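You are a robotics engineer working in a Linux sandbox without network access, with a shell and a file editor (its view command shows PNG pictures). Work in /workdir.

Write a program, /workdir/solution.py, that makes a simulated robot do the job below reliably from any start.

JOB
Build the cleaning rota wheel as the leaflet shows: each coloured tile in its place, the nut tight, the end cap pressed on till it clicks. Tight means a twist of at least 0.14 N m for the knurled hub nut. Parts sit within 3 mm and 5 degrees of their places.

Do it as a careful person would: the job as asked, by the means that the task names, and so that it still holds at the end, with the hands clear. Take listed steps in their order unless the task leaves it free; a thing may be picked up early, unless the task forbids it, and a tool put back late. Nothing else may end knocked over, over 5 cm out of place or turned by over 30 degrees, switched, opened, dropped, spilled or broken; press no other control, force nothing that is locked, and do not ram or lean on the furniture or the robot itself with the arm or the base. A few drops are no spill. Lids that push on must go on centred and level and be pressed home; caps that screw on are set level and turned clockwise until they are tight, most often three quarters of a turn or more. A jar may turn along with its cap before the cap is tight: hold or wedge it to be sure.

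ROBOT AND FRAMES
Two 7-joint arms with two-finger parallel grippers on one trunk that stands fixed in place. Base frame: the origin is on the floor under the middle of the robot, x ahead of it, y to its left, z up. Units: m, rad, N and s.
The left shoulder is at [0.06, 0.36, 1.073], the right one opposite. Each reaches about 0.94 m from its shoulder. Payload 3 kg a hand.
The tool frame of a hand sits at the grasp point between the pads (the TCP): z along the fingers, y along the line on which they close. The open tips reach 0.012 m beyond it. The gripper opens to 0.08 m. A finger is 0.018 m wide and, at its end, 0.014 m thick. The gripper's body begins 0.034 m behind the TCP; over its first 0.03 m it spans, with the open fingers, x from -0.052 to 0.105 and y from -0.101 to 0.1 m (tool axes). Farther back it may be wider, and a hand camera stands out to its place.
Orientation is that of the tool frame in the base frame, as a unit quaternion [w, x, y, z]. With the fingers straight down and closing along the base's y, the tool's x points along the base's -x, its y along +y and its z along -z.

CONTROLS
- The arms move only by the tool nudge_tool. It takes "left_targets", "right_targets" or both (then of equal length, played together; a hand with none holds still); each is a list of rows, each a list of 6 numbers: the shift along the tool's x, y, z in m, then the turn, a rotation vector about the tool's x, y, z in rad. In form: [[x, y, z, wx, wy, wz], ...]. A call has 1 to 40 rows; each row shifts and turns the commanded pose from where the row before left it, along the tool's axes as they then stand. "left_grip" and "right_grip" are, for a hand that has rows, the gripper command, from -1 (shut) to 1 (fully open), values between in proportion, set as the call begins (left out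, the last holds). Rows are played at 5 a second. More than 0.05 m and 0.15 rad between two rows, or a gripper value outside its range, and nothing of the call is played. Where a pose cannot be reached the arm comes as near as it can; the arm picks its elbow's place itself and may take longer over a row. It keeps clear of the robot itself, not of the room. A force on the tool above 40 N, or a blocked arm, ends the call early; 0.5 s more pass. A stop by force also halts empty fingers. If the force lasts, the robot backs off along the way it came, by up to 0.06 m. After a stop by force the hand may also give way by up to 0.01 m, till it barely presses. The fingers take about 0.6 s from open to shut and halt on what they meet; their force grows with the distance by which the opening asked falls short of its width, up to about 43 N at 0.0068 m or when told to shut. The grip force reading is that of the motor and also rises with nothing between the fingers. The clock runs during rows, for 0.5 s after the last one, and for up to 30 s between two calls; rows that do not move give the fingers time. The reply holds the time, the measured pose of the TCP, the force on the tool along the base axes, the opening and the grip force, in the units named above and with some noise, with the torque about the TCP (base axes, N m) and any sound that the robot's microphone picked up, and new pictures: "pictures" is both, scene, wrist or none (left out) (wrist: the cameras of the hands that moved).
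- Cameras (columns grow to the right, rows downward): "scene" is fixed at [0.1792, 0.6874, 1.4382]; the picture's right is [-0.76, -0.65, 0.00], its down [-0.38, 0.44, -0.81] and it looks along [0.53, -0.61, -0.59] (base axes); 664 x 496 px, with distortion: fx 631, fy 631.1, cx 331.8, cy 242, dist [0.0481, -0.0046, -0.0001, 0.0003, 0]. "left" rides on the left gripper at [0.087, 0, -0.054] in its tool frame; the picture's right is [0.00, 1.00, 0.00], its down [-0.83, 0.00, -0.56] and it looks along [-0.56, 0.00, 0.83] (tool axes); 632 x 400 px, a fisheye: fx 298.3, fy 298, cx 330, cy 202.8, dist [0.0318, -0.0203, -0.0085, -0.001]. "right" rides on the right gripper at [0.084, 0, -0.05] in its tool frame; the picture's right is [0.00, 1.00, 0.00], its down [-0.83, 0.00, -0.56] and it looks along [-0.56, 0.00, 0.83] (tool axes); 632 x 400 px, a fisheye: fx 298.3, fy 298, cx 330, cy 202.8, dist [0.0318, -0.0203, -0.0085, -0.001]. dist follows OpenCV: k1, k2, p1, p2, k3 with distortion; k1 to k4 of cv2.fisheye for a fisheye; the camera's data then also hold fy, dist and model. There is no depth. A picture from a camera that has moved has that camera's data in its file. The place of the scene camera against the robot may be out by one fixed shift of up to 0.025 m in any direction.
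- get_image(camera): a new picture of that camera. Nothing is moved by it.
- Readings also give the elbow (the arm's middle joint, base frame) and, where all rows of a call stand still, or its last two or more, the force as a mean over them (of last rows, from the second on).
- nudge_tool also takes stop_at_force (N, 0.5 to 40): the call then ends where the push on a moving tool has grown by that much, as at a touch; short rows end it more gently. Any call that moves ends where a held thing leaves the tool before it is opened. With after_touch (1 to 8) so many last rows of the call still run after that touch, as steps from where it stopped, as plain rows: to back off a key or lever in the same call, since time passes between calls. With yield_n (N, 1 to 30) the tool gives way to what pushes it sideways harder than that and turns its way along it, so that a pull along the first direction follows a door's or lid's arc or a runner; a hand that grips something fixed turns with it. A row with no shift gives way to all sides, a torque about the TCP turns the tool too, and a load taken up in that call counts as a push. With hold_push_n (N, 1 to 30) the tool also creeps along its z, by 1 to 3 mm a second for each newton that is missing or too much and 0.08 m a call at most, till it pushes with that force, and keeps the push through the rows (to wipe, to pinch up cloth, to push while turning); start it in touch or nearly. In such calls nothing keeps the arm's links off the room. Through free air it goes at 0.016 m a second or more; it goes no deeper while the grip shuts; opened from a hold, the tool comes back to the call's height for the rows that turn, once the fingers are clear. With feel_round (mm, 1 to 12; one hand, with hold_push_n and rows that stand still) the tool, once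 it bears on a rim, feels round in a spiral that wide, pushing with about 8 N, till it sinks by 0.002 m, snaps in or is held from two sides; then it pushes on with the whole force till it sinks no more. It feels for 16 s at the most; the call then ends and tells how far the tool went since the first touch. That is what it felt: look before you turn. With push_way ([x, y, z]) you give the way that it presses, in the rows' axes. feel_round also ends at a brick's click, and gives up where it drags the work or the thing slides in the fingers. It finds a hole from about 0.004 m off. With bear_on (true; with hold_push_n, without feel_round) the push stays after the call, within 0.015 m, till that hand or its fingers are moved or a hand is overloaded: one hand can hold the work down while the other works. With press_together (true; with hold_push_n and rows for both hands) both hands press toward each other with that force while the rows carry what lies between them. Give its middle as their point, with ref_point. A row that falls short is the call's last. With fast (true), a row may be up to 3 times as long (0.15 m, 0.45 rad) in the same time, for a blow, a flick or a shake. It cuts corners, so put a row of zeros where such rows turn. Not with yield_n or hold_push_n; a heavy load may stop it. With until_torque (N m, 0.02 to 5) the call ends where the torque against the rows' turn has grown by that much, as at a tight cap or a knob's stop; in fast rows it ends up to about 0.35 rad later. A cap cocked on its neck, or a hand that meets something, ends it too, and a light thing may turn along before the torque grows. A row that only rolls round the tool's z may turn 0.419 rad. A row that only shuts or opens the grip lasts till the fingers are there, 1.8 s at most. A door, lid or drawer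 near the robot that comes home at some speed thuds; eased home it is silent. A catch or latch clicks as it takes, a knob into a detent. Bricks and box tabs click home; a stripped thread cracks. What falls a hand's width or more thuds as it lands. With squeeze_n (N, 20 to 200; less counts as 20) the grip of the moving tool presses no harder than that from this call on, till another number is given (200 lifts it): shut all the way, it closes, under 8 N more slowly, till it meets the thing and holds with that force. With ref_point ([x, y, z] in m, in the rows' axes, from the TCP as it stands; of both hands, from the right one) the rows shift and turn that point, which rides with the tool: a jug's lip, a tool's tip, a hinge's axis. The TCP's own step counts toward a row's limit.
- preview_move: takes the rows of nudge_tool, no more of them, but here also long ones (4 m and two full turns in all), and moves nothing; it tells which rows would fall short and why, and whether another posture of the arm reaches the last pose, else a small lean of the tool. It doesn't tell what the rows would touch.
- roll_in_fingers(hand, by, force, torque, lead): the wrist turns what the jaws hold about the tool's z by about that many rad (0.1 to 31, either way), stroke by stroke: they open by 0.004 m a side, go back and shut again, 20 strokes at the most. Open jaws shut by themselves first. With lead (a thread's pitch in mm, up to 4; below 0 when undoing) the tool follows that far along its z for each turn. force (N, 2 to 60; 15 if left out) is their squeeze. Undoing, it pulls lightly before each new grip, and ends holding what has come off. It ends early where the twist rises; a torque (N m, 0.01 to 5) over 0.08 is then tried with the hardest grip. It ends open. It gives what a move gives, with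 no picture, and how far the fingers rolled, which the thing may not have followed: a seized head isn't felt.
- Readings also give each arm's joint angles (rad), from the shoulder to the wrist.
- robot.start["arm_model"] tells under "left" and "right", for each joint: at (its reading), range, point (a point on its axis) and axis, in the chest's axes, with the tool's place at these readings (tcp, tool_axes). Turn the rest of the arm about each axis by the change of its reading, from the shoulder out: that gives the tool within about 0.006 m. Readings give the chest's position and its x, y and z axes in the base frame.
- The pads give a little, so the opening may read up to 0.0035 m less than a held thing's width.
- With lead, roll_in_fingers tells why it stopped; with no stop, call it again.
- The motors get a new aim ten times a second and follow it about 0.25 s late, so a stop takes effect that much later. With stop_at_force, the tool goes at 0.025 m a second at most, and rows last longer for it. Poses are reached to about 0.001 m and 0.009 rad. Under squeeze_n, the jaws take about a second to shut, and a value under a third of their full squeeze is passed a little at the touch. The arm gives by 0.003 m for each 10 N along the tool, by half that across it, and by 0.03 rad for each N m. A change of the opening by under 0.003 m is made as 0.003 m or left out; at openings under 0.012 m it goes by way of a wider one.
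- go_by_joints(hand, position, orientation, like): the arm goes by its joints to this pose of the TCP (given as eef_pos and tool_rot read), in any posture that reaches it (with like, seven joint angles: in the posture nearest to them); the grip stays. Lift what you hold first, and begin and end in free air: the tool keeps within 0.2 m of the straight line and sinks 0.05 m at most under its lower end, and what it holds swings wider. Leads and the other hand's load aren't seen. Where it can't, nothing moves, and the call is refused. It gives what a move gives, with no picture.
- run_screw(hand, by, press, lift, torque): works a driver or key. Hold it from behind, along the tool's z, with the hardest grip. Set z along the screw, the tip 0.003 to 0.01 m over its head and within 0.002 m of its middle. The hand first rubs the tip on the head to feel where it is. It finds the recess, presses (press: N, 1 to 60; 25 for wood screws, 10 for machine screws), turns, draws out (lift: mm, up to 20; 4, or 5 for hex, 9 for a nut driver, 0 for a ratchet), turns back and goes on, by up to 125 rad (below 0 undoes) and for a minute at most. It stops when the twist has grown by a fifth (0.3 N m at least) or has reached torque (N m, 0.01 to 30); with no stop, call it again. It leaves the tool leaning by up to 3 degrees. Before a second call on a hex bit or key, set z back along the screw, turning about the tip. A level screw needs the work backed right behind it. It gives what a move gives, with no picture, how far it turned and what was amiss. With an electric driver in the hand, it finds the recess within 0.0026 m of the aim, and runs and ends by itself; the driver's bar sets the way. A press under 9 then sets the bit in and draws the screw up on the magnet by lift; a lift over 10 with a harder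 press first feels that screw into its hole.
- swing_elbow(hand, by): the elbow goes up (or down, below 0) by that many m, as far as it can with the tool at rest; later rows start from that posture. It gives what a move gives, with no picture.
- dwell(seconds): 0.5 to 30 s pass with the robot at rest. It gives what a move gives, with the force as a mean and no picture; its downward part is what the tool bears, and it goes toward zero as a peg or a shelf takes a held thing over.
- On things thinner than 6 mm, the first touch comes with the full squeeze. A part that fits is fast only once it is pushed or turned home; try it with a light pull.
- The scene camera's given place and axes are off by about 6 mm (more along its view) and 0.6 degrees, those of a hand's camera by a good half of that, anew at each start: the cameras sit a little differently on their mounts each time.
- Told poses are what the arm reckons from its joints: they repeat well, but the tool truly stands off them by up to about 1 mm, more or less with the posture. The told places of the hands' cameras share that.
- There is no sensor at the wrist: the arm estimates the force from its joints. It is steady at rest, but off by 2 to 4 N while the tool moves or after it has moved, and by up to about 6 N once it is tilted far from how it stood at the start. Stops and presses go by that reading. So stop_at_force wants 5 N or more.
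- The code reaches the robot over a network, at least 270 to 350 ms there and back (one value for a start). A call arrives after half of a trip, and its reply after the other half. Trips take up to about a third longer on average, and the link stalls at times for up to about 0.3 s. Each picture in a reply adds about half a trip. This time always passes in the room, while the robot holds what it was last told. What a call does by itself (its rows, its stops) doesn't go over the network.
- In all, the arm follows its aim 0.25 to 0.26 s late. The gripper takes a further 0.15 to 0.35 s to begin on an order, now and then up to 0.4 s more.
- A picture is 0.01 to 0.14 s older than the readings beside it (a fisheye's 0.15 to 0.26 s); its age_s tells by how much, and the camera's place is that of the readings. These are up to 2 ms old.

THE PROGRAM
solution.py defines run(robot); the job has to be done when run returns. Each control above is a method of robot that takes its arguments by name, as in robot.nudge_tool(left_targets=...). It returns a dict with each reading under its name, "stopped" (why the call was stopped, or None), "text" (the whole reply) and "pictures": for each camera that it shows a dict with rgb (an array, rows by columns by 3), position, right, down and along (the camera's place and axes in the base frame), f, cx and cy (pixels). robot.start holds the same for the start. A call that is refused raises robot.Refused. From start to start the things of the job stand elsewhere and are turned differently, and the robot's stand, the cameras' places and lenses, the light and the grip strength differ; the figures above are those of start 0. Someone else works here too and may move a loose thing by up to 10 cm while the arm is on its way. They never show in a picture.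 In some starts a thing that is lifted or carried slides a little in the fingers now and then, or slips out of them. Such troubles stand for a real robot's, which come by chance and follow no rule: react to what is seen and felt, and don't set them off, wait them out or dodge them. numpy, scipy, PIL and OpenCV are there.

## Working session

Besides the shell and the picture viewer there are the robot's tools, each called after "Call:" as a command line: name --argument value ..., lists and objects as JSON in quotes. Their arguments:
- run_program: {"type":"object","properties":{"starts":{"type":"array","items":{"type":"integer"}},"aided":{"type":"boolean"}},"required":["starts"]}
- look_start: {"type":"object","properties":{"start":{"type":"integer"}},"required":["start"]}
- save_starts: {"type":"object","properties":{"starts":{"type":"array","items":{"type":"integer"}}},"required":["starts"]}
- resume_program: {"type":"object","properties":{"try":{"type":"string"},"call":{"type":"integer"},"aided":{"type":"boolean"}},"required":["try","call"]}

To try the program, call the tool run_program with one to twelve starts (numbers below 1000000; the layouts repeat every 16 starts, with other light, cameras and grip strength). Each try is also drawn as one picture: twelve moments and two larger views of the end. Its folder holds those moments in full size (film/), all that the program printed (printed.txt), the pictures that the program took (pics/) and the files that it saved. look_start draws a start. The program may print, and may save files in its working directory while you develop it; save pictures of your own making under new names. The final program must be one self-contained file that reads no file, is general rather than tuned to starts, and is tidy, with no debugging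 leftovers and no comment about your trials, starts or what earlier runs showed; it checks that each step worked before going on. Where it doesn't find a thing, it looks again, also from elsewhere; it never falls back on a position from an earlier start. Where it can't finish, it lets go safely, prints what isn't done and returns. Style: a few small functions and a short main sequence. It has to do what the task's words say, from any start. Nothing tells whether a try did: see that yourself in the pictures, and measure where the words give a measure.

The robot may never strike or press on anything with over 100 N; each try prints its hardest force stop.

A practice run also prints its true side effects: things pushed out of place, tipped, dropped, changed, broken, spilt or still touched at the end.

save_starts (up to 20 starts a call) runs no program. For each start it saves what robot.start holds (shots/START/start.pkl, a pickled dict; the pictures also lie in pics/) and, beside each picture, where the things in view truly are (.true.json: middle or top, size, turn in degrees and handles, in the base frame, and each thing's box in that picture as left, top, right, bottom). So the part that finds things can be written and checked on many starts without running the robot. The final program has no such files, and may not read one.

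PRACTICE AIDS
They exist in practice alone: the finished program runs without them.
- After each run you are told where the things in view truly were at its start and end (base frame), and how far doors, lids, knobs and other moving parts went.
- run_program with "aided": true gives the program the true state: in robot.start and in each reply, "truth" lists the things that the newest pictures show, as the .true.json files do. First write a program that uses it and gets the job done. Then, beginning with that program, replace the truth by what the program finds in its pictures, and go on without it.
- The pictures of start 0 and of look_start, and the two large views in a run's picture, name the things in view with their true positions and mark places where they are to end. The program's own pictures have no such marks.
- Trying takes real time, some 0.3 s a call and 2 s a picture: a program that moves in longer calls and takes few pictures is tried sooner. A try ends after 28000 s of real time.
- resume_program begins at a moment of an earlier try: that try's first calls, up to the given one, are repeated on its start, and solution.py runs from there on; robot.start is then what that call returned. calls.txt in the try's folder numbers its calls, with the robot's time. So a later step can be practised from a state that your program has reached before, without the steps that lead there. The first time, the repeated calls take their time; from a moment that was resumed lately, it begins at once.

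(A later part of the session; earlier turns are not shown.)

```bash
cd /workdir; cat dev/p4_job.py
```

```text
# ---------------------------------------------------------------- the bench

class Bench:
    """The arms, and what is known of the things on the table."""

    def __init__(self, robot):
        self.arms = [Arm(robot, "left"), Arm(robot, "right")]
        self.base, self.leaflet, self.kit = make_base(), make_leaflet(), make_kit()
        self.stand = NEAR   # where the base's post stood at first
        self.handled = None   # the part that a hand went for last
        self.tight = self.clicked = False

    def use(self, arm):
        for other in self.arms:
            if other is not arm:
                other.park()
        return arm

    def place(self, part):
        return self.base.pose @ part.seat

    def stands_at(self, goal):
        return np.linalg.norm(self.base.pose[:2, 3] - goal) < 0.02

    def loose(self):
        return [part for part in self.kit.values() if not part.done]

    def missing(self):
        return [part for part in self.loose() if part.pose is None]

    def others(self, part):
        """The other things whose poses are known, with these poses."""
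        things = [thing for thing in (self.base, self.leaflet, *self.kit.values()) if thing is not part]
        poses = [self.place(thing) if thing.done else thing.pose for thing in things]
        return [(thing, pose) for thing, pose in zip(things, poses) if pose is not None]

    def covers(self, part):
        """The solids that can hide a part."""
        return [planes for thing, pose in self.others(part) for planes in placed(pose, thing.solids)]

    def obstacles(self, part, post=True):
        points = np.vstack([moved(pose, thing.points) for thing, pose in self.others(part)])
        return points if post else points[np.linalg.norm(points[:, :2] - self.base.pose[:2, 3], axis=1) > 0.005]

    def ground(self, part, pose, scale, post=False):
        """The height of what lies under a part's outline, drawn to a scale."""
        points = self.obstacles(part, post)
        under = distance(placed(levelled(pose), [prism(part.outline * scale, -1, 1)]), points) < 0
        return points[under, 2].max(initial=TABLE)

    def could_rest(self, part, pose):
        """Whether a pose is neither sunk into something nor in the air."""
        low, high = self.ground(part, pose, 0.4), self.ground(part, pose, 1 + 0.008 / part.radius, post=True)
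        return low - 0.008 < pose[2, 3] < high + 0.008

    def lane(self, goal):
        """Points all over the stretch of table that the base crosses when its post goes to a goal."""
        plate = moved(self.base.pose, surface(self.base.outline, 0, 0.01))
        return np.vstack([plate + np.r_[goal - self.base.pose[:2, 3], 0] * share for share in (0.4, 1)])


def overhead(point, aim, height, lean=35 * DEG):
    """The waypoint from which the hand's camera, at that height, looks at a point on the table."""
    axes = tool_pose([0, 0, 0, aim, lean, 0])[:3, :3]
    sight = axes @ (-0.56, 0, 0.83)
    return np.r_[(point[0], point[1], TABLE) + sight * height / sight[2] - axes @ (0.086, 0, -0.052), aim, lean, 0]


def sides(arm, point):
    """The aims and leans with which an arm looks at a point from different sides."""
    across = -90 * DEG * np.sign(arm.shoulder[1])
    ahead = [(arm.bearing(point) + turn * DEG, 40 * DEG) for turn in (0, -45, 45)]
    return (np.pi, 0), (across, 0), (across, 30 * DEG), ahead[0], (-across, 0), *ahead[1:]


def sight_base(bench, arm):
    """Pictures of the base from several sides, each with the base's pose in the camera's frame."""
    base, sightings = bench.base, []
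    for x, y in (0.56, 0.05), (0.6, 0.15), (0.6, -0.05), (0.52, 0.05):
        if arm.travel(np.array([x, y, TABLE + 0.27, np.pi, 0, 0])):
            found, share = search(arm.look(), base, [], ANYHOW)
            if share > 0.55:
                break
    else:
        raise Trouble("the rota base was not found")
    post = found[:3, 3]
    for (aim, lean), back in zip(sides(arm, post), (0, 0.04, 0.02, 0, 0.06)):
        if arm.travel(overhead(post - back * toward(arm.bearing(post)), aim, 0.23, lean)):
            view = arm.look()
            pose, share = fit(view, base, found, ANYHOW, search=0.012)
            if share < 0.55:
                pose, share = search(view, base, [], ANYHOW)
            if share > 0.55:
                sightings.append((view, between(view.camera, pose)))
    return sightings


def calibrate(bench, arm):
    """Finds how the camera truly sits on the hand: in the way that makes all sightings of the base agree."""
    def misses(values):
        error, stand = frame(values[:3], values[3:6]), frame(values[6:9], (0, 0, values[9]))
        rows = [twist(between(stand, view.told @ error @ seen)) / np.repeat((0.0005, 0.002), 3)
                for view, seen in sightings]
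        return np.r_[np.ravel(rows), values[:6] / np.repeat((0.006, 0.01), 3), (values[8] - TABLE) / 0.0004]

    for _ in range(3):
        sightings = sight_base(bench, bench.use(arm))
        if len(sightings) >= 3:
            last = sightings[-1][0].told @ sightings[-1][1]
            result = least_squares(misses, np.r_[np.zeros(6), last[:2, 3], TABLE, heading(last)], x_scale=1e-3)
            if np.abs(result.fun).max() < 5:
                arm.mount_error = frame(result.x[:3], result.x[3:6])
                bench.base.pose = frame(result.x[6:9], (0, 0, result.x[9]))
                return
    raise Trouble(f"the {arm.side} camera could not be calibrated")


def measure_base(bench, view, solids=()):
    """Updates the base's pose from a picture; False if the base is not where it was."""
    pose, share = fit(view, bench.base, bench.base.pose, (0.002, 0.002, 0.001, 0.002, 0.002, 0.02),
                      [*bench.covers(bench.base), *solids], search=0.004)
    if share > 0.5:
        bench.base.pose = pose
    return share > 0.5


def find_base(bench, view):
    """Updates the base's pose from a picture, wherever it stands; False if it is not seen."""
    if measure_base(bench, view):
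        return True
    known, bench.base.pose = bench.base.pose, None
    for bench.base.pose in itertools.chain([known], guesses(view, bench.base, [])):
        bench.base.pose = fit(view, bench.base, bench.base.pose, ON_TABLE, bench.covers(bench.base), search=0.012)[0]
        if measure_base(bench, view):
            return True
    bench.base.pose = known
    return False


def look_round(bench, part):
    """Pictures of a part from several sides."""
    middle, points, views = part.middle(part.pose), bench.obstacles(part), []
    for arm in sorted(bench.arms, key=lambda arm: arm.span(part.pose)):
        for aim, lean in sides(arm, middle) if len(views) < 3 else ():
            waypoint = lifted(overhead(middle, aim, 0.22, lean), middle[2] - TABLE)
            if len(views) < 5 and clearance(hand_solids(0.08), [waypoint], points) > 0.012:
                if arm.posture(waypoint) is not None and bench.use(arm).travel(waypoint):
                    views.append(arm.look())
    return views


def rough_pose(bench, views, part):
    """The level pose, on top of anything, that the pictures bear out best; None if none will do."""
    solids, poses = bench.covers(part), []
    for pose in candidates(views, part, solids):
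        if not any(near(pose, other, 0.004, 0.1) for other in poses) and bench.could_rest(part, pose):
            poses.append(pose)
    scores = [evidence(views, part, pose, solids) for pose in poses]
    return poses[np.argmax(scores)] if max(scores, default=0) > 0.15 else None


def examine(bench, part):
    """Learns how a part lies that is roughly found: it may rest or lean on something, or have tipped over."""
    views = look_round(bench, part)
    part.pose = exact_pose(views, part, part.pose, bench.covers(part)) if views else None
    if part.pose is not None and is_level(part.pose):
        gap = part.pose[2, 3] - bench.ground(part, part.pose, 0.9)
        part.pose = raised(part.pose, -gap if abs(gap) < 0.004 else 0)
    if part.pose is not None and part.domed and tilt(part.pose) < 50 * DEG and shows_bore(views, part, part.pose):
        part.pose = part.pose_about(part.middle(part.pose), (3.1, 0, 0))


def survey(bench, doubtful=None):
    """Looks over the table, from one place after another, until the base and the loose parts are found."""
    base_found, views = False, []
    for part in bench.loose():
        part.pose = None
    for x, y in (0.75, 0.04), (0.75, -0.2), (0.75, 0.28), (0.62, 0.38), (0.85, 0.35), (0.82, -0.25), (0.62, -0.3):
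        arm = bench.use(bench.arms[y < 0])
        if not arm.travel(overhead((x, y), 0, 0.36)):
            continue
        views.append(arm.look())
        if len(views) == 1 or bench.leaflet.pose is None:
            bench.leaflet.pose = next(guesses(views[-1], bench.leaflet, []), bench.leaflet.pose)
        base_found = base_found or find_base(bench, views[-1])
        for part in sorted(bench.loose(), key=lambda part: -part.radius):
            if part.pose is None or not bench.could_rest(part, part.pose):
                pose, share = search(views[-1], part, bench.covers(part))
                part.pose = by_print(views[-1], part, pose) if share > FOUND and bench.could_rest(part, pose) else None
        if base_found and not bench.missing():
            break
    for part in bench.loose():
        if part.pose is None or part is doubtful:
            part.pose = rough_pose(bench, views, part) if part.pose is None else part.pose
            if part.pose is not None:
                examine(bench, part)


# ---------------------------------------------------------------- planning

def is_level(pose):
    return tilt(pose) < 5 * DEG


def lying(part):
    """The pose in which a part is taken to lie: tilted no more than one move of the hand can put right."""
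    if is_level(part.pose):
        return levelled(part.pose)
    hinge = np.cross(part.pose[:3, 2], (0, 0, 1))
    excess = frame(turn=hinge / np.linalg.norm(hinge) * max(tilt(part.pose) - 70 * DEG, 0))
    return part.pose_about(part.middle(part.pose), twist(excess @ part.pose)[3:])


def grasps(part, seating):
    """Ways to hold a part: (cost, aim and lean in the part's frame, how far the TCP stands back from its middle)."""
    if part.is_tile:
        stances = ((30, 0.016), (25, 0.016), (20, 0.022), (35, 0.01)) if seating else \
            ((15, 0), (0, 0), (30, 0.004), (15, 0.022), (0, -0.022))
        return [(rank * 0.4, side * 90 * DEG, lean * DEG, back)
                for side in (-1, 1) for rank, (lean, back) in enumerate(stances)]
    leans, shifts = ((40, 35, 45) if seating else (30, 15, 40, 48)), [0]
    if not is_level(part.pose):
        leans, shifts = (15, 30, 0, 40, 48, -12, -22), (0, -0.005, 0.005)
    return [(rank * 0.5 + abs(shift) * 200, aim * DEG, lean * DEG, 0.007 * np.sin(lean * DEG) + shift)
            for aim in range(0, 360, 15) for rank, lean in enumerate(leans) for shift in shifts]


def holding(part, pose, aim, lean, back):
    """The waypoint at which the fingers hold a part that has this pose; the hand rolls only a little with it."""
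    tips = 0.012 * np.cos(lean) + 0.009 * abs(np.sin(lean))
    waypoint = as_waypoint(pose @ tool_pose(np.r_[(0, 0, part.grip_from + tips) - back * toward(aim), aim, lean, 0]))
    return np.r_[waypoint[:5], np.clip(waypoint[5], -14 * DEG, 14 * DEG)]


def lifted(waypoint, height, back=0.0):
    return waypoint + np.r_[-back * toward(waypoint[3])[:2], height, 0, 0, 0]


def clearance(solids, waypoints, points):
    """The least distance from solids that ride with the tool to the points."""
    least = 0.02
    for pose in map(tool_pose, waypoints):
        near = points[(np.linalg.norm(points - pose[:3, 3], axis=1) < 0.17) & (points[:, 2] > pose[2, 3] - 0.05)]
        if len(near):
            least = min(least, distance(solids, moved(np.linalg.inv(pose), near)).min())
    return least


class Plan:
    """How an arm takes a part and carries it, turning it, to above its seat or a spot on the table."""

    def __init__(self, arm, part, grasp, start, goal, turn, seating):
        self.arm, self.part, self.grasp, self.seating = arm, part, grasp, seating
        self.start, self.take = start, holding(part, start, *grasp[1:])
        self.goal = frame(goal[:3, 3], (0, 0, self.take[3] + turn - grasp[1]))
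        self.put = holding(part, self.goal, *grasp[1:])
        self.put[3] = self.take[3] + turn
        self.hover = TABLE + POST + 0.012 - goal[2, 3] if seating and not part.is_tile else 0.03
        self.cost = grasp[0] + 0.2 * abs(turn) + 3 * abs(self.take[5])
        self.opening, self.joints, self.lift = 0.08, None, 0.04

    def route(self):
        """Low over the table, then to the seat from behind, so that the hand trails."""
        carry, behind = TABLE + self.lift - self.goal[2, 3], 0.11 * self.seating
        rise, high = max(TABLE + self.lift - self.start[2, 3], 0.03), max(carry, self.hover)
        return [self.take, lifted(self.take, rise), lifted(self.put, carry, behind),
                lifted(self.put, high, behind), lifted(self.put, high), lifted(self.put, self.hover)]

    def room_to_grip(self, points):
        """How wide the fingers may open round the part, and a cost for how near they come to things."""
        descent = [lifted(self.take, height) for height in (0, 0.01, 0.025)]
        beside = points[points[:, 2] > hand_bottom(self.take, self.part.width) - 0.0005]
        for margin in 0.016, 0.011, 0.007:
            room = clearance(hand_solids(self.part.width + margin), descent, beside)
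            if room > margin / 4:
                break
        cost = (max(0.008 - room, 0) / 0.003) ** 2 + (0.016 - margin) * 200 if room > 0.001 else np.inf
        return self.part.width + margin, cost

    def room_to_carry(self, points):
        """Chooses the lowest carrying height that clears everything, and returns a cost for it."""
        part, tall = self.part, points[points[:, 2] > TABLE + 0.03] if self.seating else points
        if (part.is_tile or not self.seating) and clearance(hand_solids(part.width + 0.01), [self.put], tall) < 0.004:
            return np.inf
        load = hand_solids(part.width) + placed(between(tool_pose(self.take), self.start), part.solids)
        for self.lift in 0.04, 0.07, POST + 0.02:
            way = filled_in(self.route()[1:-1], 0.015, 0.15)
            if clearance(load, way, points[points[:, 2] > TABLE + self.lift - 0.012]) > 0.005:
                return (self.lift - 0.04) * 35
        return np.inf


def turns(arm, part, grasp, start, goal, seating):
    """By how much the hand may turn on its way with a part that it holds like this."""
    take = holding(part, start, *grasp[1:])
    askew = abs(tool_pose(take)[:3, 1] @ start[:3, 2])
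    if askew > (0.35 if part.is_tile else 0.1) or hand_bottom(take, part.width + 0.016) < TABLE + 0.0005:
        return []
    if part.is_tile or (part.marks and seating):
        turn = wrapped(heading(goal) + grasp[1] - take[3])
< truncated lines 301-395 >
... holding(part, lying(part), *plan.grasp[1:])
    plan.take = np.r_[take[:3], plan.take[3] + wrapped(take[3] - plan.take[3]), take[4:]]
    arm.move(tool_pose(lifted(take, 0.022)))
    if arm.move(tool_pose(take), 0.005, stop_at_force=9) and arm.pose[2, 3] > take[2] + 0.004:
        raise Trouble(f"the fingers met something beside the {part.name}")
    arm.grip(0)
    if not holds(arm, part):
        raise Trouble(f"the fingers missed the {part.name}")
    held = between(arm.pose, part.pose)
    held[1, 3] = 0
    return held


def measure_held(view, part, held):
    """The pose of a held part in the tool's frame, as a picture shows it: it may have slid."""
    if not holds(view.arm, part):
        raise Trouble(f"the {part.name} slipped out of the fingers")
    for scale in 1, 2.5:
        pose, share = fit(view, part, view.tool @ held, np.multiply(IN_HAND, scale), about=view.tool, search=0.004 * scale)
        if share > CONFIRMED and near(view.tool @ held, pose, 0.008, 8 * DEG):
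            return between(view.tool, pose)
    raise Trouble(f"the {part.name} slid in the fingers")


def line_up(bench, plan, held):
    """The tool's pose that seats the held part, by a fresh picture of part and base, and the part's place in it."""
    arm, part = plan.arm, plan.part
    view = arm.look()
    held = measure_held(view, part, held)
    if not measure_base(bench, view, placed(view.tool @ held, part.solids)):
        raise Trouble("the base is not where it was")
    seat = bench.place(part)
    turn = heading(seat if part.is_tile or part.marks else view.tool @ held)
    return frame(seat[:3, 3], (0, 0, turn)) @ np.linalg.inv(held), held[:3, 3]


def insert(bench, plan, held):
    """Lowers a tile into its pocket or a ring onto the post; where it catches, tries again a little to one side."""
    arm, part = plan.arm, plan.part
    entry = (RIB if part.is_tile else POST) - part.seat[2, 3]
    for attempt in range(9):
        goal, middle = line_up(bench, plan, held)
        goal = frame(0.0006 * np.sqrt(attempt) * toward(2.4 * attempt)) @ goal
        if not arm.settle(raised(goal, entry + 0.003), middle):
            arm.move(raised(goal, entry - 0.006), 0.002, stop_at_force=6)
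            if arm.pose[2, 3] > goal[2, 3] + entry - 0.0035 and not part.is_tile and attempt % 2:
                arm.feel_down()
            if arm.pose[2, 3] < goal[2, 3] + entry - 0.0035:
                return goal
        arm.move(raised(arm.pose, 0.012 + 0.013 * part.is_tile))
    raise Trouble(f"the {part.name} did not go into its place")


def lower_ring(bench, plan, goal):
    """Guides a ring down the post, past its shoulder, as far as the hand has room."""
    arm, points = plan.arm, bench.obstacles(plan.part, post=False)
    solids = hand_solids(plan.part.width + 0.009)
    for height in np.arange(0.0005, arm.pose[2, 3] - goal[2, 3], 0.001):
        if distance(solids, moved(np.linalg.inv(raised(goal, height)), points)).min() > 0.001:
            arm.move(raised(goal, height), 0.004, stop_at_force=8)
            for _ in range(2):
                if arm.pose[2, 3] > goal[2, 3] + height + 0.005 and holds(arm, plan.part):
                    arm.feel_down()
            return


def let_go(arm, part):
    arm.grip(max(part.width + 0.009, arm.opening))
    arm.move(raised(arm.pose, 0.045))


def put_back(plan):
    """Returns what the hand still holds to where it was taken, by the way it came."""
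    arm, way = plan.arm, filled_in(plan.route())
    if holds(arm, plan.part):
        reached = np.linalg.norm(way[:, :3] - arm.pose[:3, 3], axis=1).argmin()
        if reached > 1:
            arm.follow(way[reached:0:-1])
        arm.move(tool_pose(plan.take), 0.004, stop_at_force=6)
    let_go(arm, plan.part)


def carry(bench, plan):
    """Carries out a plan. Afterwards the part's pose is known again."""
    arm, part, bench.handled = plan.arm, plan.part, plan.part
    if not look_closely(bench, plan):
        return
    try:
        held = pick(plan)
        if arm.follow(plan.route()):
            raise Trouble(f"the {part.name} " + ("met something" if holds(arm, part) else "slipped out") + " on its way")
        if plan.seating:
            goal = insert(bench, plan, held)
            if not part.is_tile:
                lower_ring(bench, plan, goal)
        elif holds(arm, part):
            arm.move(tool_pose(plan.put), 0.005, stop_at_force=7)
    except Trouble:
        put_back(plan)
        raise
    let_go(arm, part)
    view = arm.look()
    if plan.seating:
        part.done = True
        measure_base(bench, view)
        part.done = False
    expected = bench.place(part) if plan.seating else plan.goal
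    pose, share = fit(view, part, expected, ANYHOW if plan.seating else ON_TABLE, bench.covers(part))
    if share < CONFIRMED:
        raise Trouble(f"the {part.name} is not where it was put")
    part.pose = pose
    part.stopovers += [pose] * (not plan.seating)
    if not is_level(plan.start):
        examine(bench, part)


def in_place(bench, part):
    if part.pose is None:
        return False
    off = between(bench.place(part), part.pose)
    if part.is_tile:
        proud = moved(off, at_height(part.outline, 0))[:, 2].max()
        return np.linalg.norm(off[:2, 3]) < 0.0023 and abs(heading(off)) < 3.5 * DEG and proud < 0.0042
    depth = max(0.004, 9e-5 / part.radius)   # a picture tells a ring's height by its size, so coarsely for a small one
    return np.linalg.norm(off[:2, 3]) < 0.0025 and abs(off[2, 3]) < depth and tilt(off) < 5 * DEG


def approach(bench, options):
    """Takes a hand to above the start of the easiest of the options (arm, route). Returns that option."""
    rated = []
    for arm in bench.arms:
        routes = [route for owner, route in options if owner is arm]
        joints, strains = arm.chain.rate([[lifted(route[0], 0.09), *route] for route in routes])
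        rated += [(strain + 3 * route[0][4] + arm.parked, arm, route, posture)
                  for route, posture, strain in zip(routes, joints, strains) if np.isfinite(strain)]
    for _, arm, route, posture in sorted(rated, key=lambda option: option[0])[:3]:
        if bench.use(arm).travel(lifted(route[0], 0.03), posture):
            return arm, route
    raise Trouble("no hand can get there")


def over_post(bench, height, leans=(0,)):
    """Takes a hand to above the post and measures the base anew. Returns the arm and its waypoint at that height."""
    post = bench.base.pose[:3, 3]
    arm, (end,) = approach(bench, [(arm, [np.r_[post[:2], TABLE + height, arm.bearing(post) + aim * DEG, lean * DEG, 0]])
                                   for arm in bench.arms for lean in leans
                                   for aim in ((-15, 15) if lean else (135, 180, 225))])
    arm.grip(0.046)
    if not measure_base(bench, arm.look()):
        raise Trouble("the base is not where it was")
    return arm, np.r_[bench.base.pose[:2, 3], end[2:]]


def slide_base(bench, goal):
    """Slides the base over the table by the top of its post."""
    arm, grasp = over_post(bench, POST + 0.004, (0, 35))
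    if not arm.move(tool_pose(grasp), 0.005, stop_at_force=9):
        arm.grip(0)
        if arm.opening > 0.004:
            arm.move(tool_pose(np.r_[goal, grasp[2:]]), 0.005, stop_at_force=25)
            bench.base.pose[:2, 3] = arm.pose[:2, 3]
    arm.grip(0.03)
    arm.move(raised(arm.pose, 0.03))
    if not find_base(bench, arm.look()):
        raise Trouble("the base did not slide as it should")


def in_lane(bench, goal):
    """The loose parts that the base would run into on its way to a goal."""
    lane = bench.lane(goal)
    return [part for part in bench.loose() if part.pose is not None
            and distance(placed(part.pose, [prism(part.outline, -0.02, part.height)]), lane).min() < 0.005]


def way_out(bench, part):
    """The shift that gives a part most room without driving it against anything; none if it has most where it is."""
    points, corners = bench.obstacles(part), moved(part.pose, part.corners)
    points, footprint = points[points[:, 2] > corners[:, 2].min() + 0.003], [prism(corners[:, :2], 0, 2)]
    present = distance(footprint, points).min()
    options = [(min(present, 0.035) + 0.001, np.zeros(3))]
    for way in map(toward, np.arange(0, 360, 15) * DEG):
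        for length in np.arange(0.01, 0.13, 0.01):
            room, (x, y, _) = distance(footprint, points - length * way).min(), corners.mean(0) + length * way
            if room < min(present, 0.004) - 0.001 or x < TABLE_X[0] + part.radius + 0.02 or not -0.38 < y < 0.5:
                break
            options.append((min(room, 0.035) - 0.05 * length - 0.2 * length * way[0] * (x > 0.7), length * way))
    return max(options, key=lambda option: option[0])[1]


def drag(bench, part, shift):
    """Drags a part with the shut fingertips pressed on its top."""
    points, options = bench.obstacles(part), []
    for aim, lean in itertools.product(np.arange(0, 360, 30) * DEG, np.array([0, 20, 35, 55]) * DEG):
        touch = lifted(np.r_[part.middle(part.pose), aim, lean, 0], part.height / 2 + 0.014)
        route = [touch, touch + np.r_[shift, 0, 0, 0]]
        if clearance(hand_solids(0), filled_in([lifted(touch, 0.04), *route]), points) > 0.001:
            options += [(arm, route) for arm in bench.arms]
    arm, (touch, _) = approach(bench, options)
    arm.grip(0)
    if arm.move(tool_pose(lifted(touch, -0.012)), 0.003, stop_at_force=6):
        arm.move(frame(shift) @ arm.pose, 0.003, hold_push_n=6, push_way=(-arm.pose[2, :3]).tolist())
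    arm.move(raised(arm.pose, 0.03))


def make_way(bench, part):
    """Lays the nearest neighbour of a part aside."""
    around = [other for other in bench.loose() if other is not part and other.pose is not None]
    gaps = [distance(placed(other.pose, other.solids), moved(part.pose, part.points)).min() for other in around]
    for gap, other in sorted(zip(gaps, around), key=lambda pair: pair[0]):
        plan = gap < 0.05 and plan_aside(bench, other, [moved(part.pose, part.points * 2)])
        if plan:
            return carry(bench, plan)
    raise Trouble(f"no hand can get at the {part.name}")


def set_aside(bench, part):
    """Lays a part flat on a free spot, or does what lets a hand get at it."""
    plan, bench.handled = plan_aside(bench, part), part
    if plan:
        return carry(bench, plan)
    rides, shift = part.pose[2, 3] > TABLE + PLATE - 0.002, way_out(bench, part)
    if rides and not bench.stands_at(NEAR) and set(in_lane(bench, NEAR)) <= {part}:
        slide_base(bench, NEAR)
    elif shift.any():
        drag(bench, part, shift)
    else:
        return make_way(bench, part)
    survey(bench, part)


# ---------------------------------------------------------------- the job

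def persist(bench, step, *arguments):
    """Repeats a step until it reports success; after trouble, everything is looked at anew."""
    troubles = 0
    for _ in range(25):
        try:
            if step(bench, *arguments):
                return
        except Trouble as trouble:
            troubles += 1
            if troubles > 7:
                raise
            print(f"{trouble}; looking again")
            survey(bench, bench.handled)
    raise Trouble("the work makes no headway")


def move_base(bench, goal):
    """One move toward having the base's post at a goal; True when it is there."""
    if not bench.stands_at(goal):
        blocking = in_lane(bench, goal)
        if blocking:
            set_aside(bench, blocking[0])
        else:
            slide_base(bench, goal)
    return bench.stands_at(goal)


def mount(bench, part):
    """One move toward having the part in its place; True when it is there."""
    if part.pose is None:
        raise Trouble(f"the {part.name} is not to be seen")
    if not in_place(bench, part):
        plan = best_plan(bench, part) if is_level(part.pose) else None
        if plan and (plan.cost < 6 or bench.stands_at(NEAR)):
            carry(bench, plan)
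        elif bench.stands_at(NEAR) or not is_level(part.pose) or part.pose[2, 3] > TABLE + 0.005:
            set_aside(bench, part)
        else:
            move_base(bench, NEAR)
    part.done = in_place(bench, part)
    return part.done


def tighten(bench):
    """Runs the nut down the thread; True when the twist has reached the torque with the nut on the collar."""
    nut = bench.kit["nut"]
    arm, grasp = over_post(bench, nut.seat[2, 3] + 0.0145)
    if arm.move(tool_pose(grasp), 0.005, stop_at_force=9):
        raise Trouble("the fingers met something beside the nut")
    arm.settle(tool_pose(grasp), np.zeros(3))
    stalled = False
    while not stalled and arm.pose[2, 3] > TABLE + NUT_TIGHT + 0.011:
        stopped = arm.read(arm.robot.roll_in_fingers(hand=arm.side, by=15, force=15, lead=PITCH, torque=TORQUE))
        stalled = "torque" in str(stopped) and arm.reply["fingers rolled"] < 1.5
        if stopped and "torque" not in stopped:
            break
    let_go(arm, nut)
    pose, share = fit(arm.look(), nut, bench.base.pose @ frame((0, 0, NUT_TIGHT + 0.002)), ON_POST)
    height = between(bench.base.pose, pose)[2, 3] if share > CONFIRMED else NUT_LOOSE
    nut.seat = frame((0, 0, np.clip(height, NUT_TIGHT, NUT_LOOSE)))
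    bench.tight = stalled and height < NUT_TIGHT + 0.003
    return bench.tight


def press_cap(bench):
    """Sets the cap on and presses it with the shut fingertips; True when its click has been heard."""
    cap = bench.kit["cap"]
    if not cap.done and not mount(bench, cap):
        return False
    arm, touch = over_post(bench, cap.seat[2, 3] + cap.height + 0.0135)
    arm.grip(0)
    arm.settle(tool_pose(lifted(touch, 0.012)), np.zeros(3))
    for force in 15, 28:
        arm.move(tool_pose(lifted(touch, -0.025)), 0.003, stop_at_force=force)
        bench.clicked = any(word in each.heard for each in bench.arms for word in ("snap", "click"))
        arm.move(tool_pose(lifted(touch, 0.012)), 0.005)
        if bench.clicked:
            return True
    let_go(arm, cap)
    cap.done = fit(arm.look(), cap, bench.place(cap), ON_POST)[1] > CONFIRMED
    raise Trouble("the cap did not click")


def assemble(bench):
    for arm in bench.arms[::-1]:
        calibrate(bench, arm)
    survey(bench)
    bench.stand = bench.base.pose[:2, 3].copy()
    for part in list(bench.kit.values())[:-1]:
        persist(bench, mount, part)
    persist(bench, tighten)
    persist(bench, move_base, np.minimum(bench.stand, (FARTHEST, 1)))
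    for arm in bench.arms:
        arm.heard = ""
    persist(bench, press_cap)


def run(robot):
    bench = Bench(robot)
    try:
        assemble(bench)
    except (Trouble, robot.Refused) as trouble:
        undone = [f"{part.name} not in place" for part in bench.loose()]
        undone += ["nut not tight"] * (not bench.tight) + ["cap not clicked on"] * (not bench.clicked)
        print(f"Stopped because {trouble}. Not done: {', '.join(undone)}.")
    for arm in bench.arms:
        arm.park()
```

```bash
cd /workdir; sed -n 295,400p dev/p4_job.py; cat dev/hook.py dev/slip.py dev/sum.sh
```

```text
    take = holding(part, start, *grasp[1:])
    askew = abs(tool_pose(take)[:3, 1] @ start[:3, 2])
    if askew > (0.35 if part.is_tile else 0.1) or hand_bottom(take, part.width + 0.016) < TABLE + 0.0005:
        return []
    if part.is_tile or (part.marks and seating):
        turn = wrapped(heading(goal) + grasp[1] - take[3])
        return [turn, turn - np.sign(turn) * 2 * np.pi][:1 + (abs(turn) > 150 * DEG)]
    if not is_level(start):
        return [0, wrapped(arm.bearing(goal[:3, 3]) - take[3])]
    if abs(wrapped(take[3] - arm.bearing(start[:3, 3]))) > 100 * DEG:
        return []
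    return [0] if part.marks else [wrapped(arm.bearing(goal[:3, 3]) + off * DEG - take[3]) for off in (-35, 0, 35)]


def reachable_plans(bench, part, legs, seating):
    """The plans for legs (start, goal, cost) that an arm can follow, cheapest first."""
    found = []
    for arm in bench.arms:
        plans = [(Plan(arm, part, grasp, start, goal, turn, seating), cost)
                 for start, goal, cost in legs if max(arm.span(start), arm.span(goal)) < 0.93
                 for grasp in grasps(part, seating) for turn in turns(arm, part, grasp, start, goal, seating)]
        routes = [[lifted(plan.take, 0.15), *plan.route(), plan.put] for plan, _ in plans]
        for (plan, cost), joints, strain in zip(plans, *arm.chain.rate(routes)):
            plan.joints, plan.cost = joints, plan.cost + cost + strain
            found.append(plan)
    return sorted((plan for plan in found if np.isfinite(plan.cost)), key=lambda plan: plan.cost)


def clearest(bench, part, plans):
    """The cheapest of the plans once the things in their way are counted."""
    best, least, points, grips = None, np.inf, bench.obstacles(part), {}
    for plan in itertools.takewhile(lambda plan: plan.cost < least, plans):
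        if plan.grasp not in grips:
            grips[plan.grasp] = plan.room_to_grip(points)
        plan.opening, cost = grips[plan.grasp]
        plan.cost += cost
        plan.cost += plan.room_to_carry(points) if plan.cost < least else 0
        if plan.cost < least:
            best, least = plan, plan.cost
    return best


def free_spots(bench, part, keep_clear=()):
    """Poses near the robot in which a part would lie clear of the other things and of the base's lane."""
    taken = np.r_[bench.obstacles(part), bench.lane(NEAR), bench.lane(bench.stand), *keep_clear][:, :2]
    places = [(x, y) for x in np.arange(0.53 + part.radius, 0.76, 0.04) for y in np.arange(-0.34, 0.48, 0.04)]
    places = [place for place in places if np.linalg.norm(taken - place, axis=1).min() > part.radius + 0.015]
    chosen = []
    for place in sorted(places, key=lambda place: np.hypot(place[0] - 0.55, place[1] - bench.base.pose[1, 3])):
        if all(np.hypot(*np.subtract(place, other)) > 0.07 for other in chosen):
            chosen.append(place)
    headings = np.arange(0, 360, 30) * DEG if part.is_tile else [heading(part.pose)]
    return [frame((*place, TABLE), (0, 0, angle)) for place in chosen[:8] for angle in headings]


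def plan_aside(bench, part, keep_clear=()):
    """A plan that lays a part out of the way."""
    legs = [(lying(part), spot, 0) for spot in free_spots(bench, part, keep_clear)]
    return clearest(bench, part, reachable_plans(bench, part, legs if part.is_tile else legs[:4], False))


def best_plan(bench, part):
    """A plan that seats the part, or else one that lays it where the arms can get it to its seat."""
    start, seat = lying(part), bench.place(part)
    direct = clearest(bench, part, reachable_plans(bench, part, [(start, seat, 0)], True))
    if direct and direct.cost < 2.5 + 4 * len(part.stopovers):
        return direct
    spots = [spot for spot in free_spots(bench, part) if not any(near(spot, old, 0.03, 0.8) for old in part.stopovers)]
    onward = {}
    for plan in reachable_plans(bench, part, [(spot, seat, 2) for spot in spots], True):
        onward.setdefault(id(plan.start), (start, plan.start, plan.cost))
    relay = clearest(bench, part, reachable_plans(bench, part, list(onward.values())[:24 if part.is_tile else 3], False))
    return min(filter(None, (direct, relay)), key=lambda plan: plan.cost, default=None)


# ---------------------------------------------------------------- handling

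def holds(arm, part):
    return abs(arm.opening - part.width + 0.0015) < 0.003


def look_closely(bench, plan):
    """Takes the open hand to above a part and looks at it. False if it lies otherwise than planned."""
    arm, part = bench.use(plan.arm), plan.part
    if not arm.travel(lifted(plan.take, 0.05), plan.joints):
        raise Trouble(f"the {arm.side} hand did not get to the {part.name}")
    arm.grip(plan.opening)
    if not is_level(part.pose):
        return True
    view = arm.look()
    pose, share = fit(view, part, part.pose, ON_TABLE, bench.covers(part))
    if share < CONFIRMED:
        raise Trouble(f"the {part.name} is not where it was")
    part.pose = by_print(view, part, pose)
    return is_level(part.pose) and near(plan.start, part.pose, 0.007, 10 * DEG)


def pick(plan):
    """Grips the part. Returns its pose in the tool's frame."""
    arm, part = plan.arm, plan.part
    take = holding(part, lying(part), *plan.grasp[1:])
    plan.take = np.r_[take[:3], plan.take[3] + wrapped(take[3] - plan.take[3]), take[4:]]
    arm.move(tool_pose(lifted(take, 0.022)))
    if arm.move(tool_pose(take), 0.005, stop_at_force=9) and arm.pose[2, 3] > take[2] + 0.004:
        raise Trouble(f"the fingers met something beside the {part.name}")
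    arm.grip(0)


# ================= development hooks
import pickle, time, os, sys, traceback
np.set_printoptions(precision=2, suppress=True, linewidth=200)
_NAME = {"room": "room number wheel", "week": "week disc", "brass": "brass collar", "knurled": "hub nut", "end": "end cap", "rota": "base", "spacer": "spacer bush"}
_log = open("log.txt", "w", buffering=1)
_N = dict(calls=0, fit=0, bench=None, quiet=0)
_print = print
def log(*a): _print(f"[{_N['calls']}]", *a, file=_log)
def print(*a, **k): log("PRINT", *a); _print(*a, **k)
def _fmt(T):
    t = twist(T); return f"{t[:3]*1e3} r{t[3:]/DEG}"
class _Spy:
    def __init__(s, r): s._r = r; s.start = r.start; s.Refused = r.Refused
    def __getattr__(s, n):
        f = getattr(s._r, n)
        def g(**k):
            try: r = f(**k)
            except s.Refused as e:
                log("REFUSED", n, e); raise
            _N['calls'] += 1
            side = k.get('hand') or ('left' if 'left_targets' in k else 'right')
            if 'truth' in r: _N['truth'] = r['truth']
            extra = [l for l in r['text'].split('\n') if not l.startswith(('left_', 'right_', 'chest', 't:', 'left joints', 'right joints', 'stops so far', 'hardest'))]
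            opts = {a: (round(b, 3) if isinstance(b, float) else b) for a, b in k.items() if not a.endswith('targets') and a not in ('like', 'orientation', 'position', 'hand', 'pictures')}
            if side + '_eef_pos' in r and not ('pictures' in k and not extra):
                log('  .', n[:5], side[0], len(k.get(side + '_targets', [])), opts or '', f"t={r['t']}", r[side + '_eef_pos'], 'F', r[side + '_force'], 'op', r[side + '_opening'], ('q', r[side+'_joint angles']) if n.startswith('go') else '', ' | '.join(extra))
            return r
        return g
_fit = fit
def fit(view, part, start, spread, solids=(), about=None, search=0.006):
    pose, share = _fit(view, part, start, spread, solids, about, search)
    _N['fit'] += 1
    log(f"  fit#{_N['fit']} {part.name} share={share:.2f} at {pose[:3,3]*1e3} h={heading(pose)/DEG:.1f} tilt={tilt(pose)/DEG:.1f} change {_fmt(between(start, pose))}" + (f" held {between(view.tool,pose)[:3,3]*1e3}" if about is not None else ""))
    os.makedirs("fits", exist_ok=True)
    if not hasattr(view, 'saved'):
        view.saved = f"v{_N['calls']:04d}"
        pickle.dump(dict(picture=view.picture, tool=view.tool, opening=view.arm.opening, err=view.arm.mount_error, truth=_N.get('truth')), open(f"fits/{view.saved}.pkl", "wb"))
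    pickle.dump(dict(view=view.saved, name=part.name, start=start, spread=spread, solids=list(solids), about=about, search=search, pose=pose, share=share), open(f"fits/f{_N['fit']:04d}.pkl", "wb"))
    return pose, share
def _wrap(name, after=None):
    f = globals()[name]
    def g(*a, **k):
        t = time.process_time(); log(">", name, *[x.name for x in a if isinstance(x, Part)], *[x.side for x in a if isinstance(x, Arm)])
        r = f(*a, **k)
        if after: log("<", name, after(r, *a), f"cpu {time.process_time()-t:.1f}")
        return r
    globals()[name] = g
def _state(bench):
    return dict(err=[a.mount_error for a in bench.arms], parked=[a.parked for a in bench.arms], base=bench.base.pose, stand=bench.stand, leaflet=bench.leaflet.pose, kit={k: (p.pose, p.done) for k, p in bench.kit.items()}, nut=bench.kit['nut'].seat)
def _restore(bench, s):
    for a, e, p in zip(bench.arms, s['err'], s['parked']): a.mount_error, a.parked = e, p
    bench.base.pose, bench.leaflet.pose, bench.stand = s['base'], s['leaflet'], s['stand']
    for k, (p, d) in s['kit'].items(): bench.kit[k].pose, bench.kit[k].done = p, d
def _ck(r, bench, *a):
    pickle.dump(_state(bench), open(f"state{_N['calls']}.pkl", "wb")); return f"checkpoint {_N['calls']}"
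_wrap('calibrate', lambda r, b, arm: _fmt(arm.mount_error) + ' base ' + _fmt(b.base.pose))
_wrap('survey', lambda r, b, *a: str({k: None if p.pose is None else (p.pose[:2, 3] * 1e3).round().tolist() for k, p in b.kit.items()}) + ' leaflet ' + ('None' if b.leaflet.pose is None else _fmt(b.leaflet.pose)) + _ck(r, b))
for _n in 'best_plan', 'plan_aside': _wrap(_n, lambda p, *a: None if p is None else f"{p.arm.side} take {p.take[:3]} aim {p.take[3]/DEG:.0f}->{p.put[3]/DEG:.0f} lean {p.take[4]/DEG:.0f}->{p.put[4]/DEG:.0f} roll {p.take[5]/DEG:.0f} back {p.grasp[3]:.3f} open {p.opening:.3f} lift {p.lift} seating {p.seating} goal {p.goal[:2,3]} cost {p.cost:.1f} q {p.joints}")
_wrap('mount', _ck)
_wrap('way_out', lambda r, *a: str(r * 1e3))
for _n in 'tighten', 'press_cap', 'drag', 'make_way', 'put_back', 'insert': _wrap(_n, lambda r, *a: str(r if isinstance(r, bool) else type(r)))
_wrap('slide_base', _ck)
def _truth(part):
    w = {"hub nut": "nut"}.get(part.name, part.name.split()[0])
    return [(t['centre'], t['tilt'], t['yaw']) for t in _N.get('truth') or [] if w in t['name']]
def _pp(part, p): return 'None' if p is None else f"middle {part.middle(p)*1e3} tilt {tilt(p)/DEG:.0f} toward {np.arctan2(p[1,2],p[0,2])/DEG:.0f} h {heading(p)/DEG:.0f} TRUE {_truth(part)}"
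def _dump(kind, views, part, solids, rough=None, state=None):
    pickle.dump(dict(views=[dict(picture=v.picture, tool=v.tool, opening=0.05, err=v.arm.mount_error) for v in views], name=part.name, solids=solids, rough=rough, state=state, truth=_N.get('truth')), open(f"{kind}{_N['calls']:04d}.pkl", "wb"))
_wrap('rough_pose', lambda r, b, views, part: (_dump('rough', views, part, b.covers(part), state=_state(b)), _pp(part, r))[1])
_wrap('free_pose', lambda r, views, part, rough, solids: (_dump('free', views, part, solids, rough), _pp(part, r[0]) + f" match {r[1]:.2f} views {len(views)}")[1])
_wrap('examine', lambda r, b, part: _pp(part, part.pose))
_in_place = in_place
def in_place(b, part):
    if part.pose is None: return False
    r = _in_place(b, part); off = between(b.place(part), part.pose)
    if np.linalg.norm(off[:2, 3]) < 0.03: log('in_place', part.name, r, _fmt(off))
    return r
_run = run
def run(robot):
    try: _run(_Spy(robot))
    except Exception:
        log(traceback.format_exc()); _print(traceback.format_exc()[-600:])
    log('END cpu', time.process_time())
# ---- stress test: each chosen part is let go once somewhere on its way to its seat
_S = dict(plan=None, did=set(), rng=None)
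_pick = pick
def pick(plan):
    _S['plan'] = plan
    return _pick(plan)
_follow = Arm.follow
def _follow2(arm, route):
    plan, _S['plan'] = _S['plan'], None
    if _S['rng'] is None: _S['rng'] = np.random.default_rng(int(abs(arm.robot.start['left_eef_pos'][0]) * 1e4) + int(arm.robot.start['pictures']['scene']['rgb'].sum()) % 1000)
    if plan is None or not plan.seating or plan.part.name in _S['did']:
        return _follow(arm, route)
    _S['did'].add(plan.part.name)
    if not _WHICH(plan.part): return _follow(arm, route)
    way = filled_in(route, 0.01)
    n = int(len(way) * _S['rng'].uniform(_FROM, 1))
    _follow(arm, list(way[:n + 1:2]))
    log("=== SLIP", plan.part.name, n, len(way))
    arm.grip(plan.part.width + 0.008); arm.move(raised(arm.pose, 0.03)); arm.grip(0); arm.look()
    log("=== SLIPPED TO", _truth(plan.part))
    return "slipped"
Arm.follow = _follow2
_WHICH = lambda part: not part.is_tile or _S['rng'].uniform() < 0.3
_FROM = 0.4
#!/bin/bash
# summary of oddities in a run's log
for d in "$@"; do echo "=== $d"; grep -h "PRINT\|REFUSED\|in_place.*False\|< examine\|< rough\|feel_round\|< tighten\|< press_cap\|Traceback\|< slide\|END" $d/log.txt | cut -c1-200
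awk '/> insert/{n=0;f=1} f&&/held/{n++; nm=$3" "$4} /< insert/{if(n>1)print "   insert tries",n,nm; f=0}' $d/log.txt
grep "in_place.*True" $d/log.txt | awk '{$1="";$2="";print}' | sort -u | tr -s ' ' | tr '\n' ';' | cut -c1-900; echo; done
```

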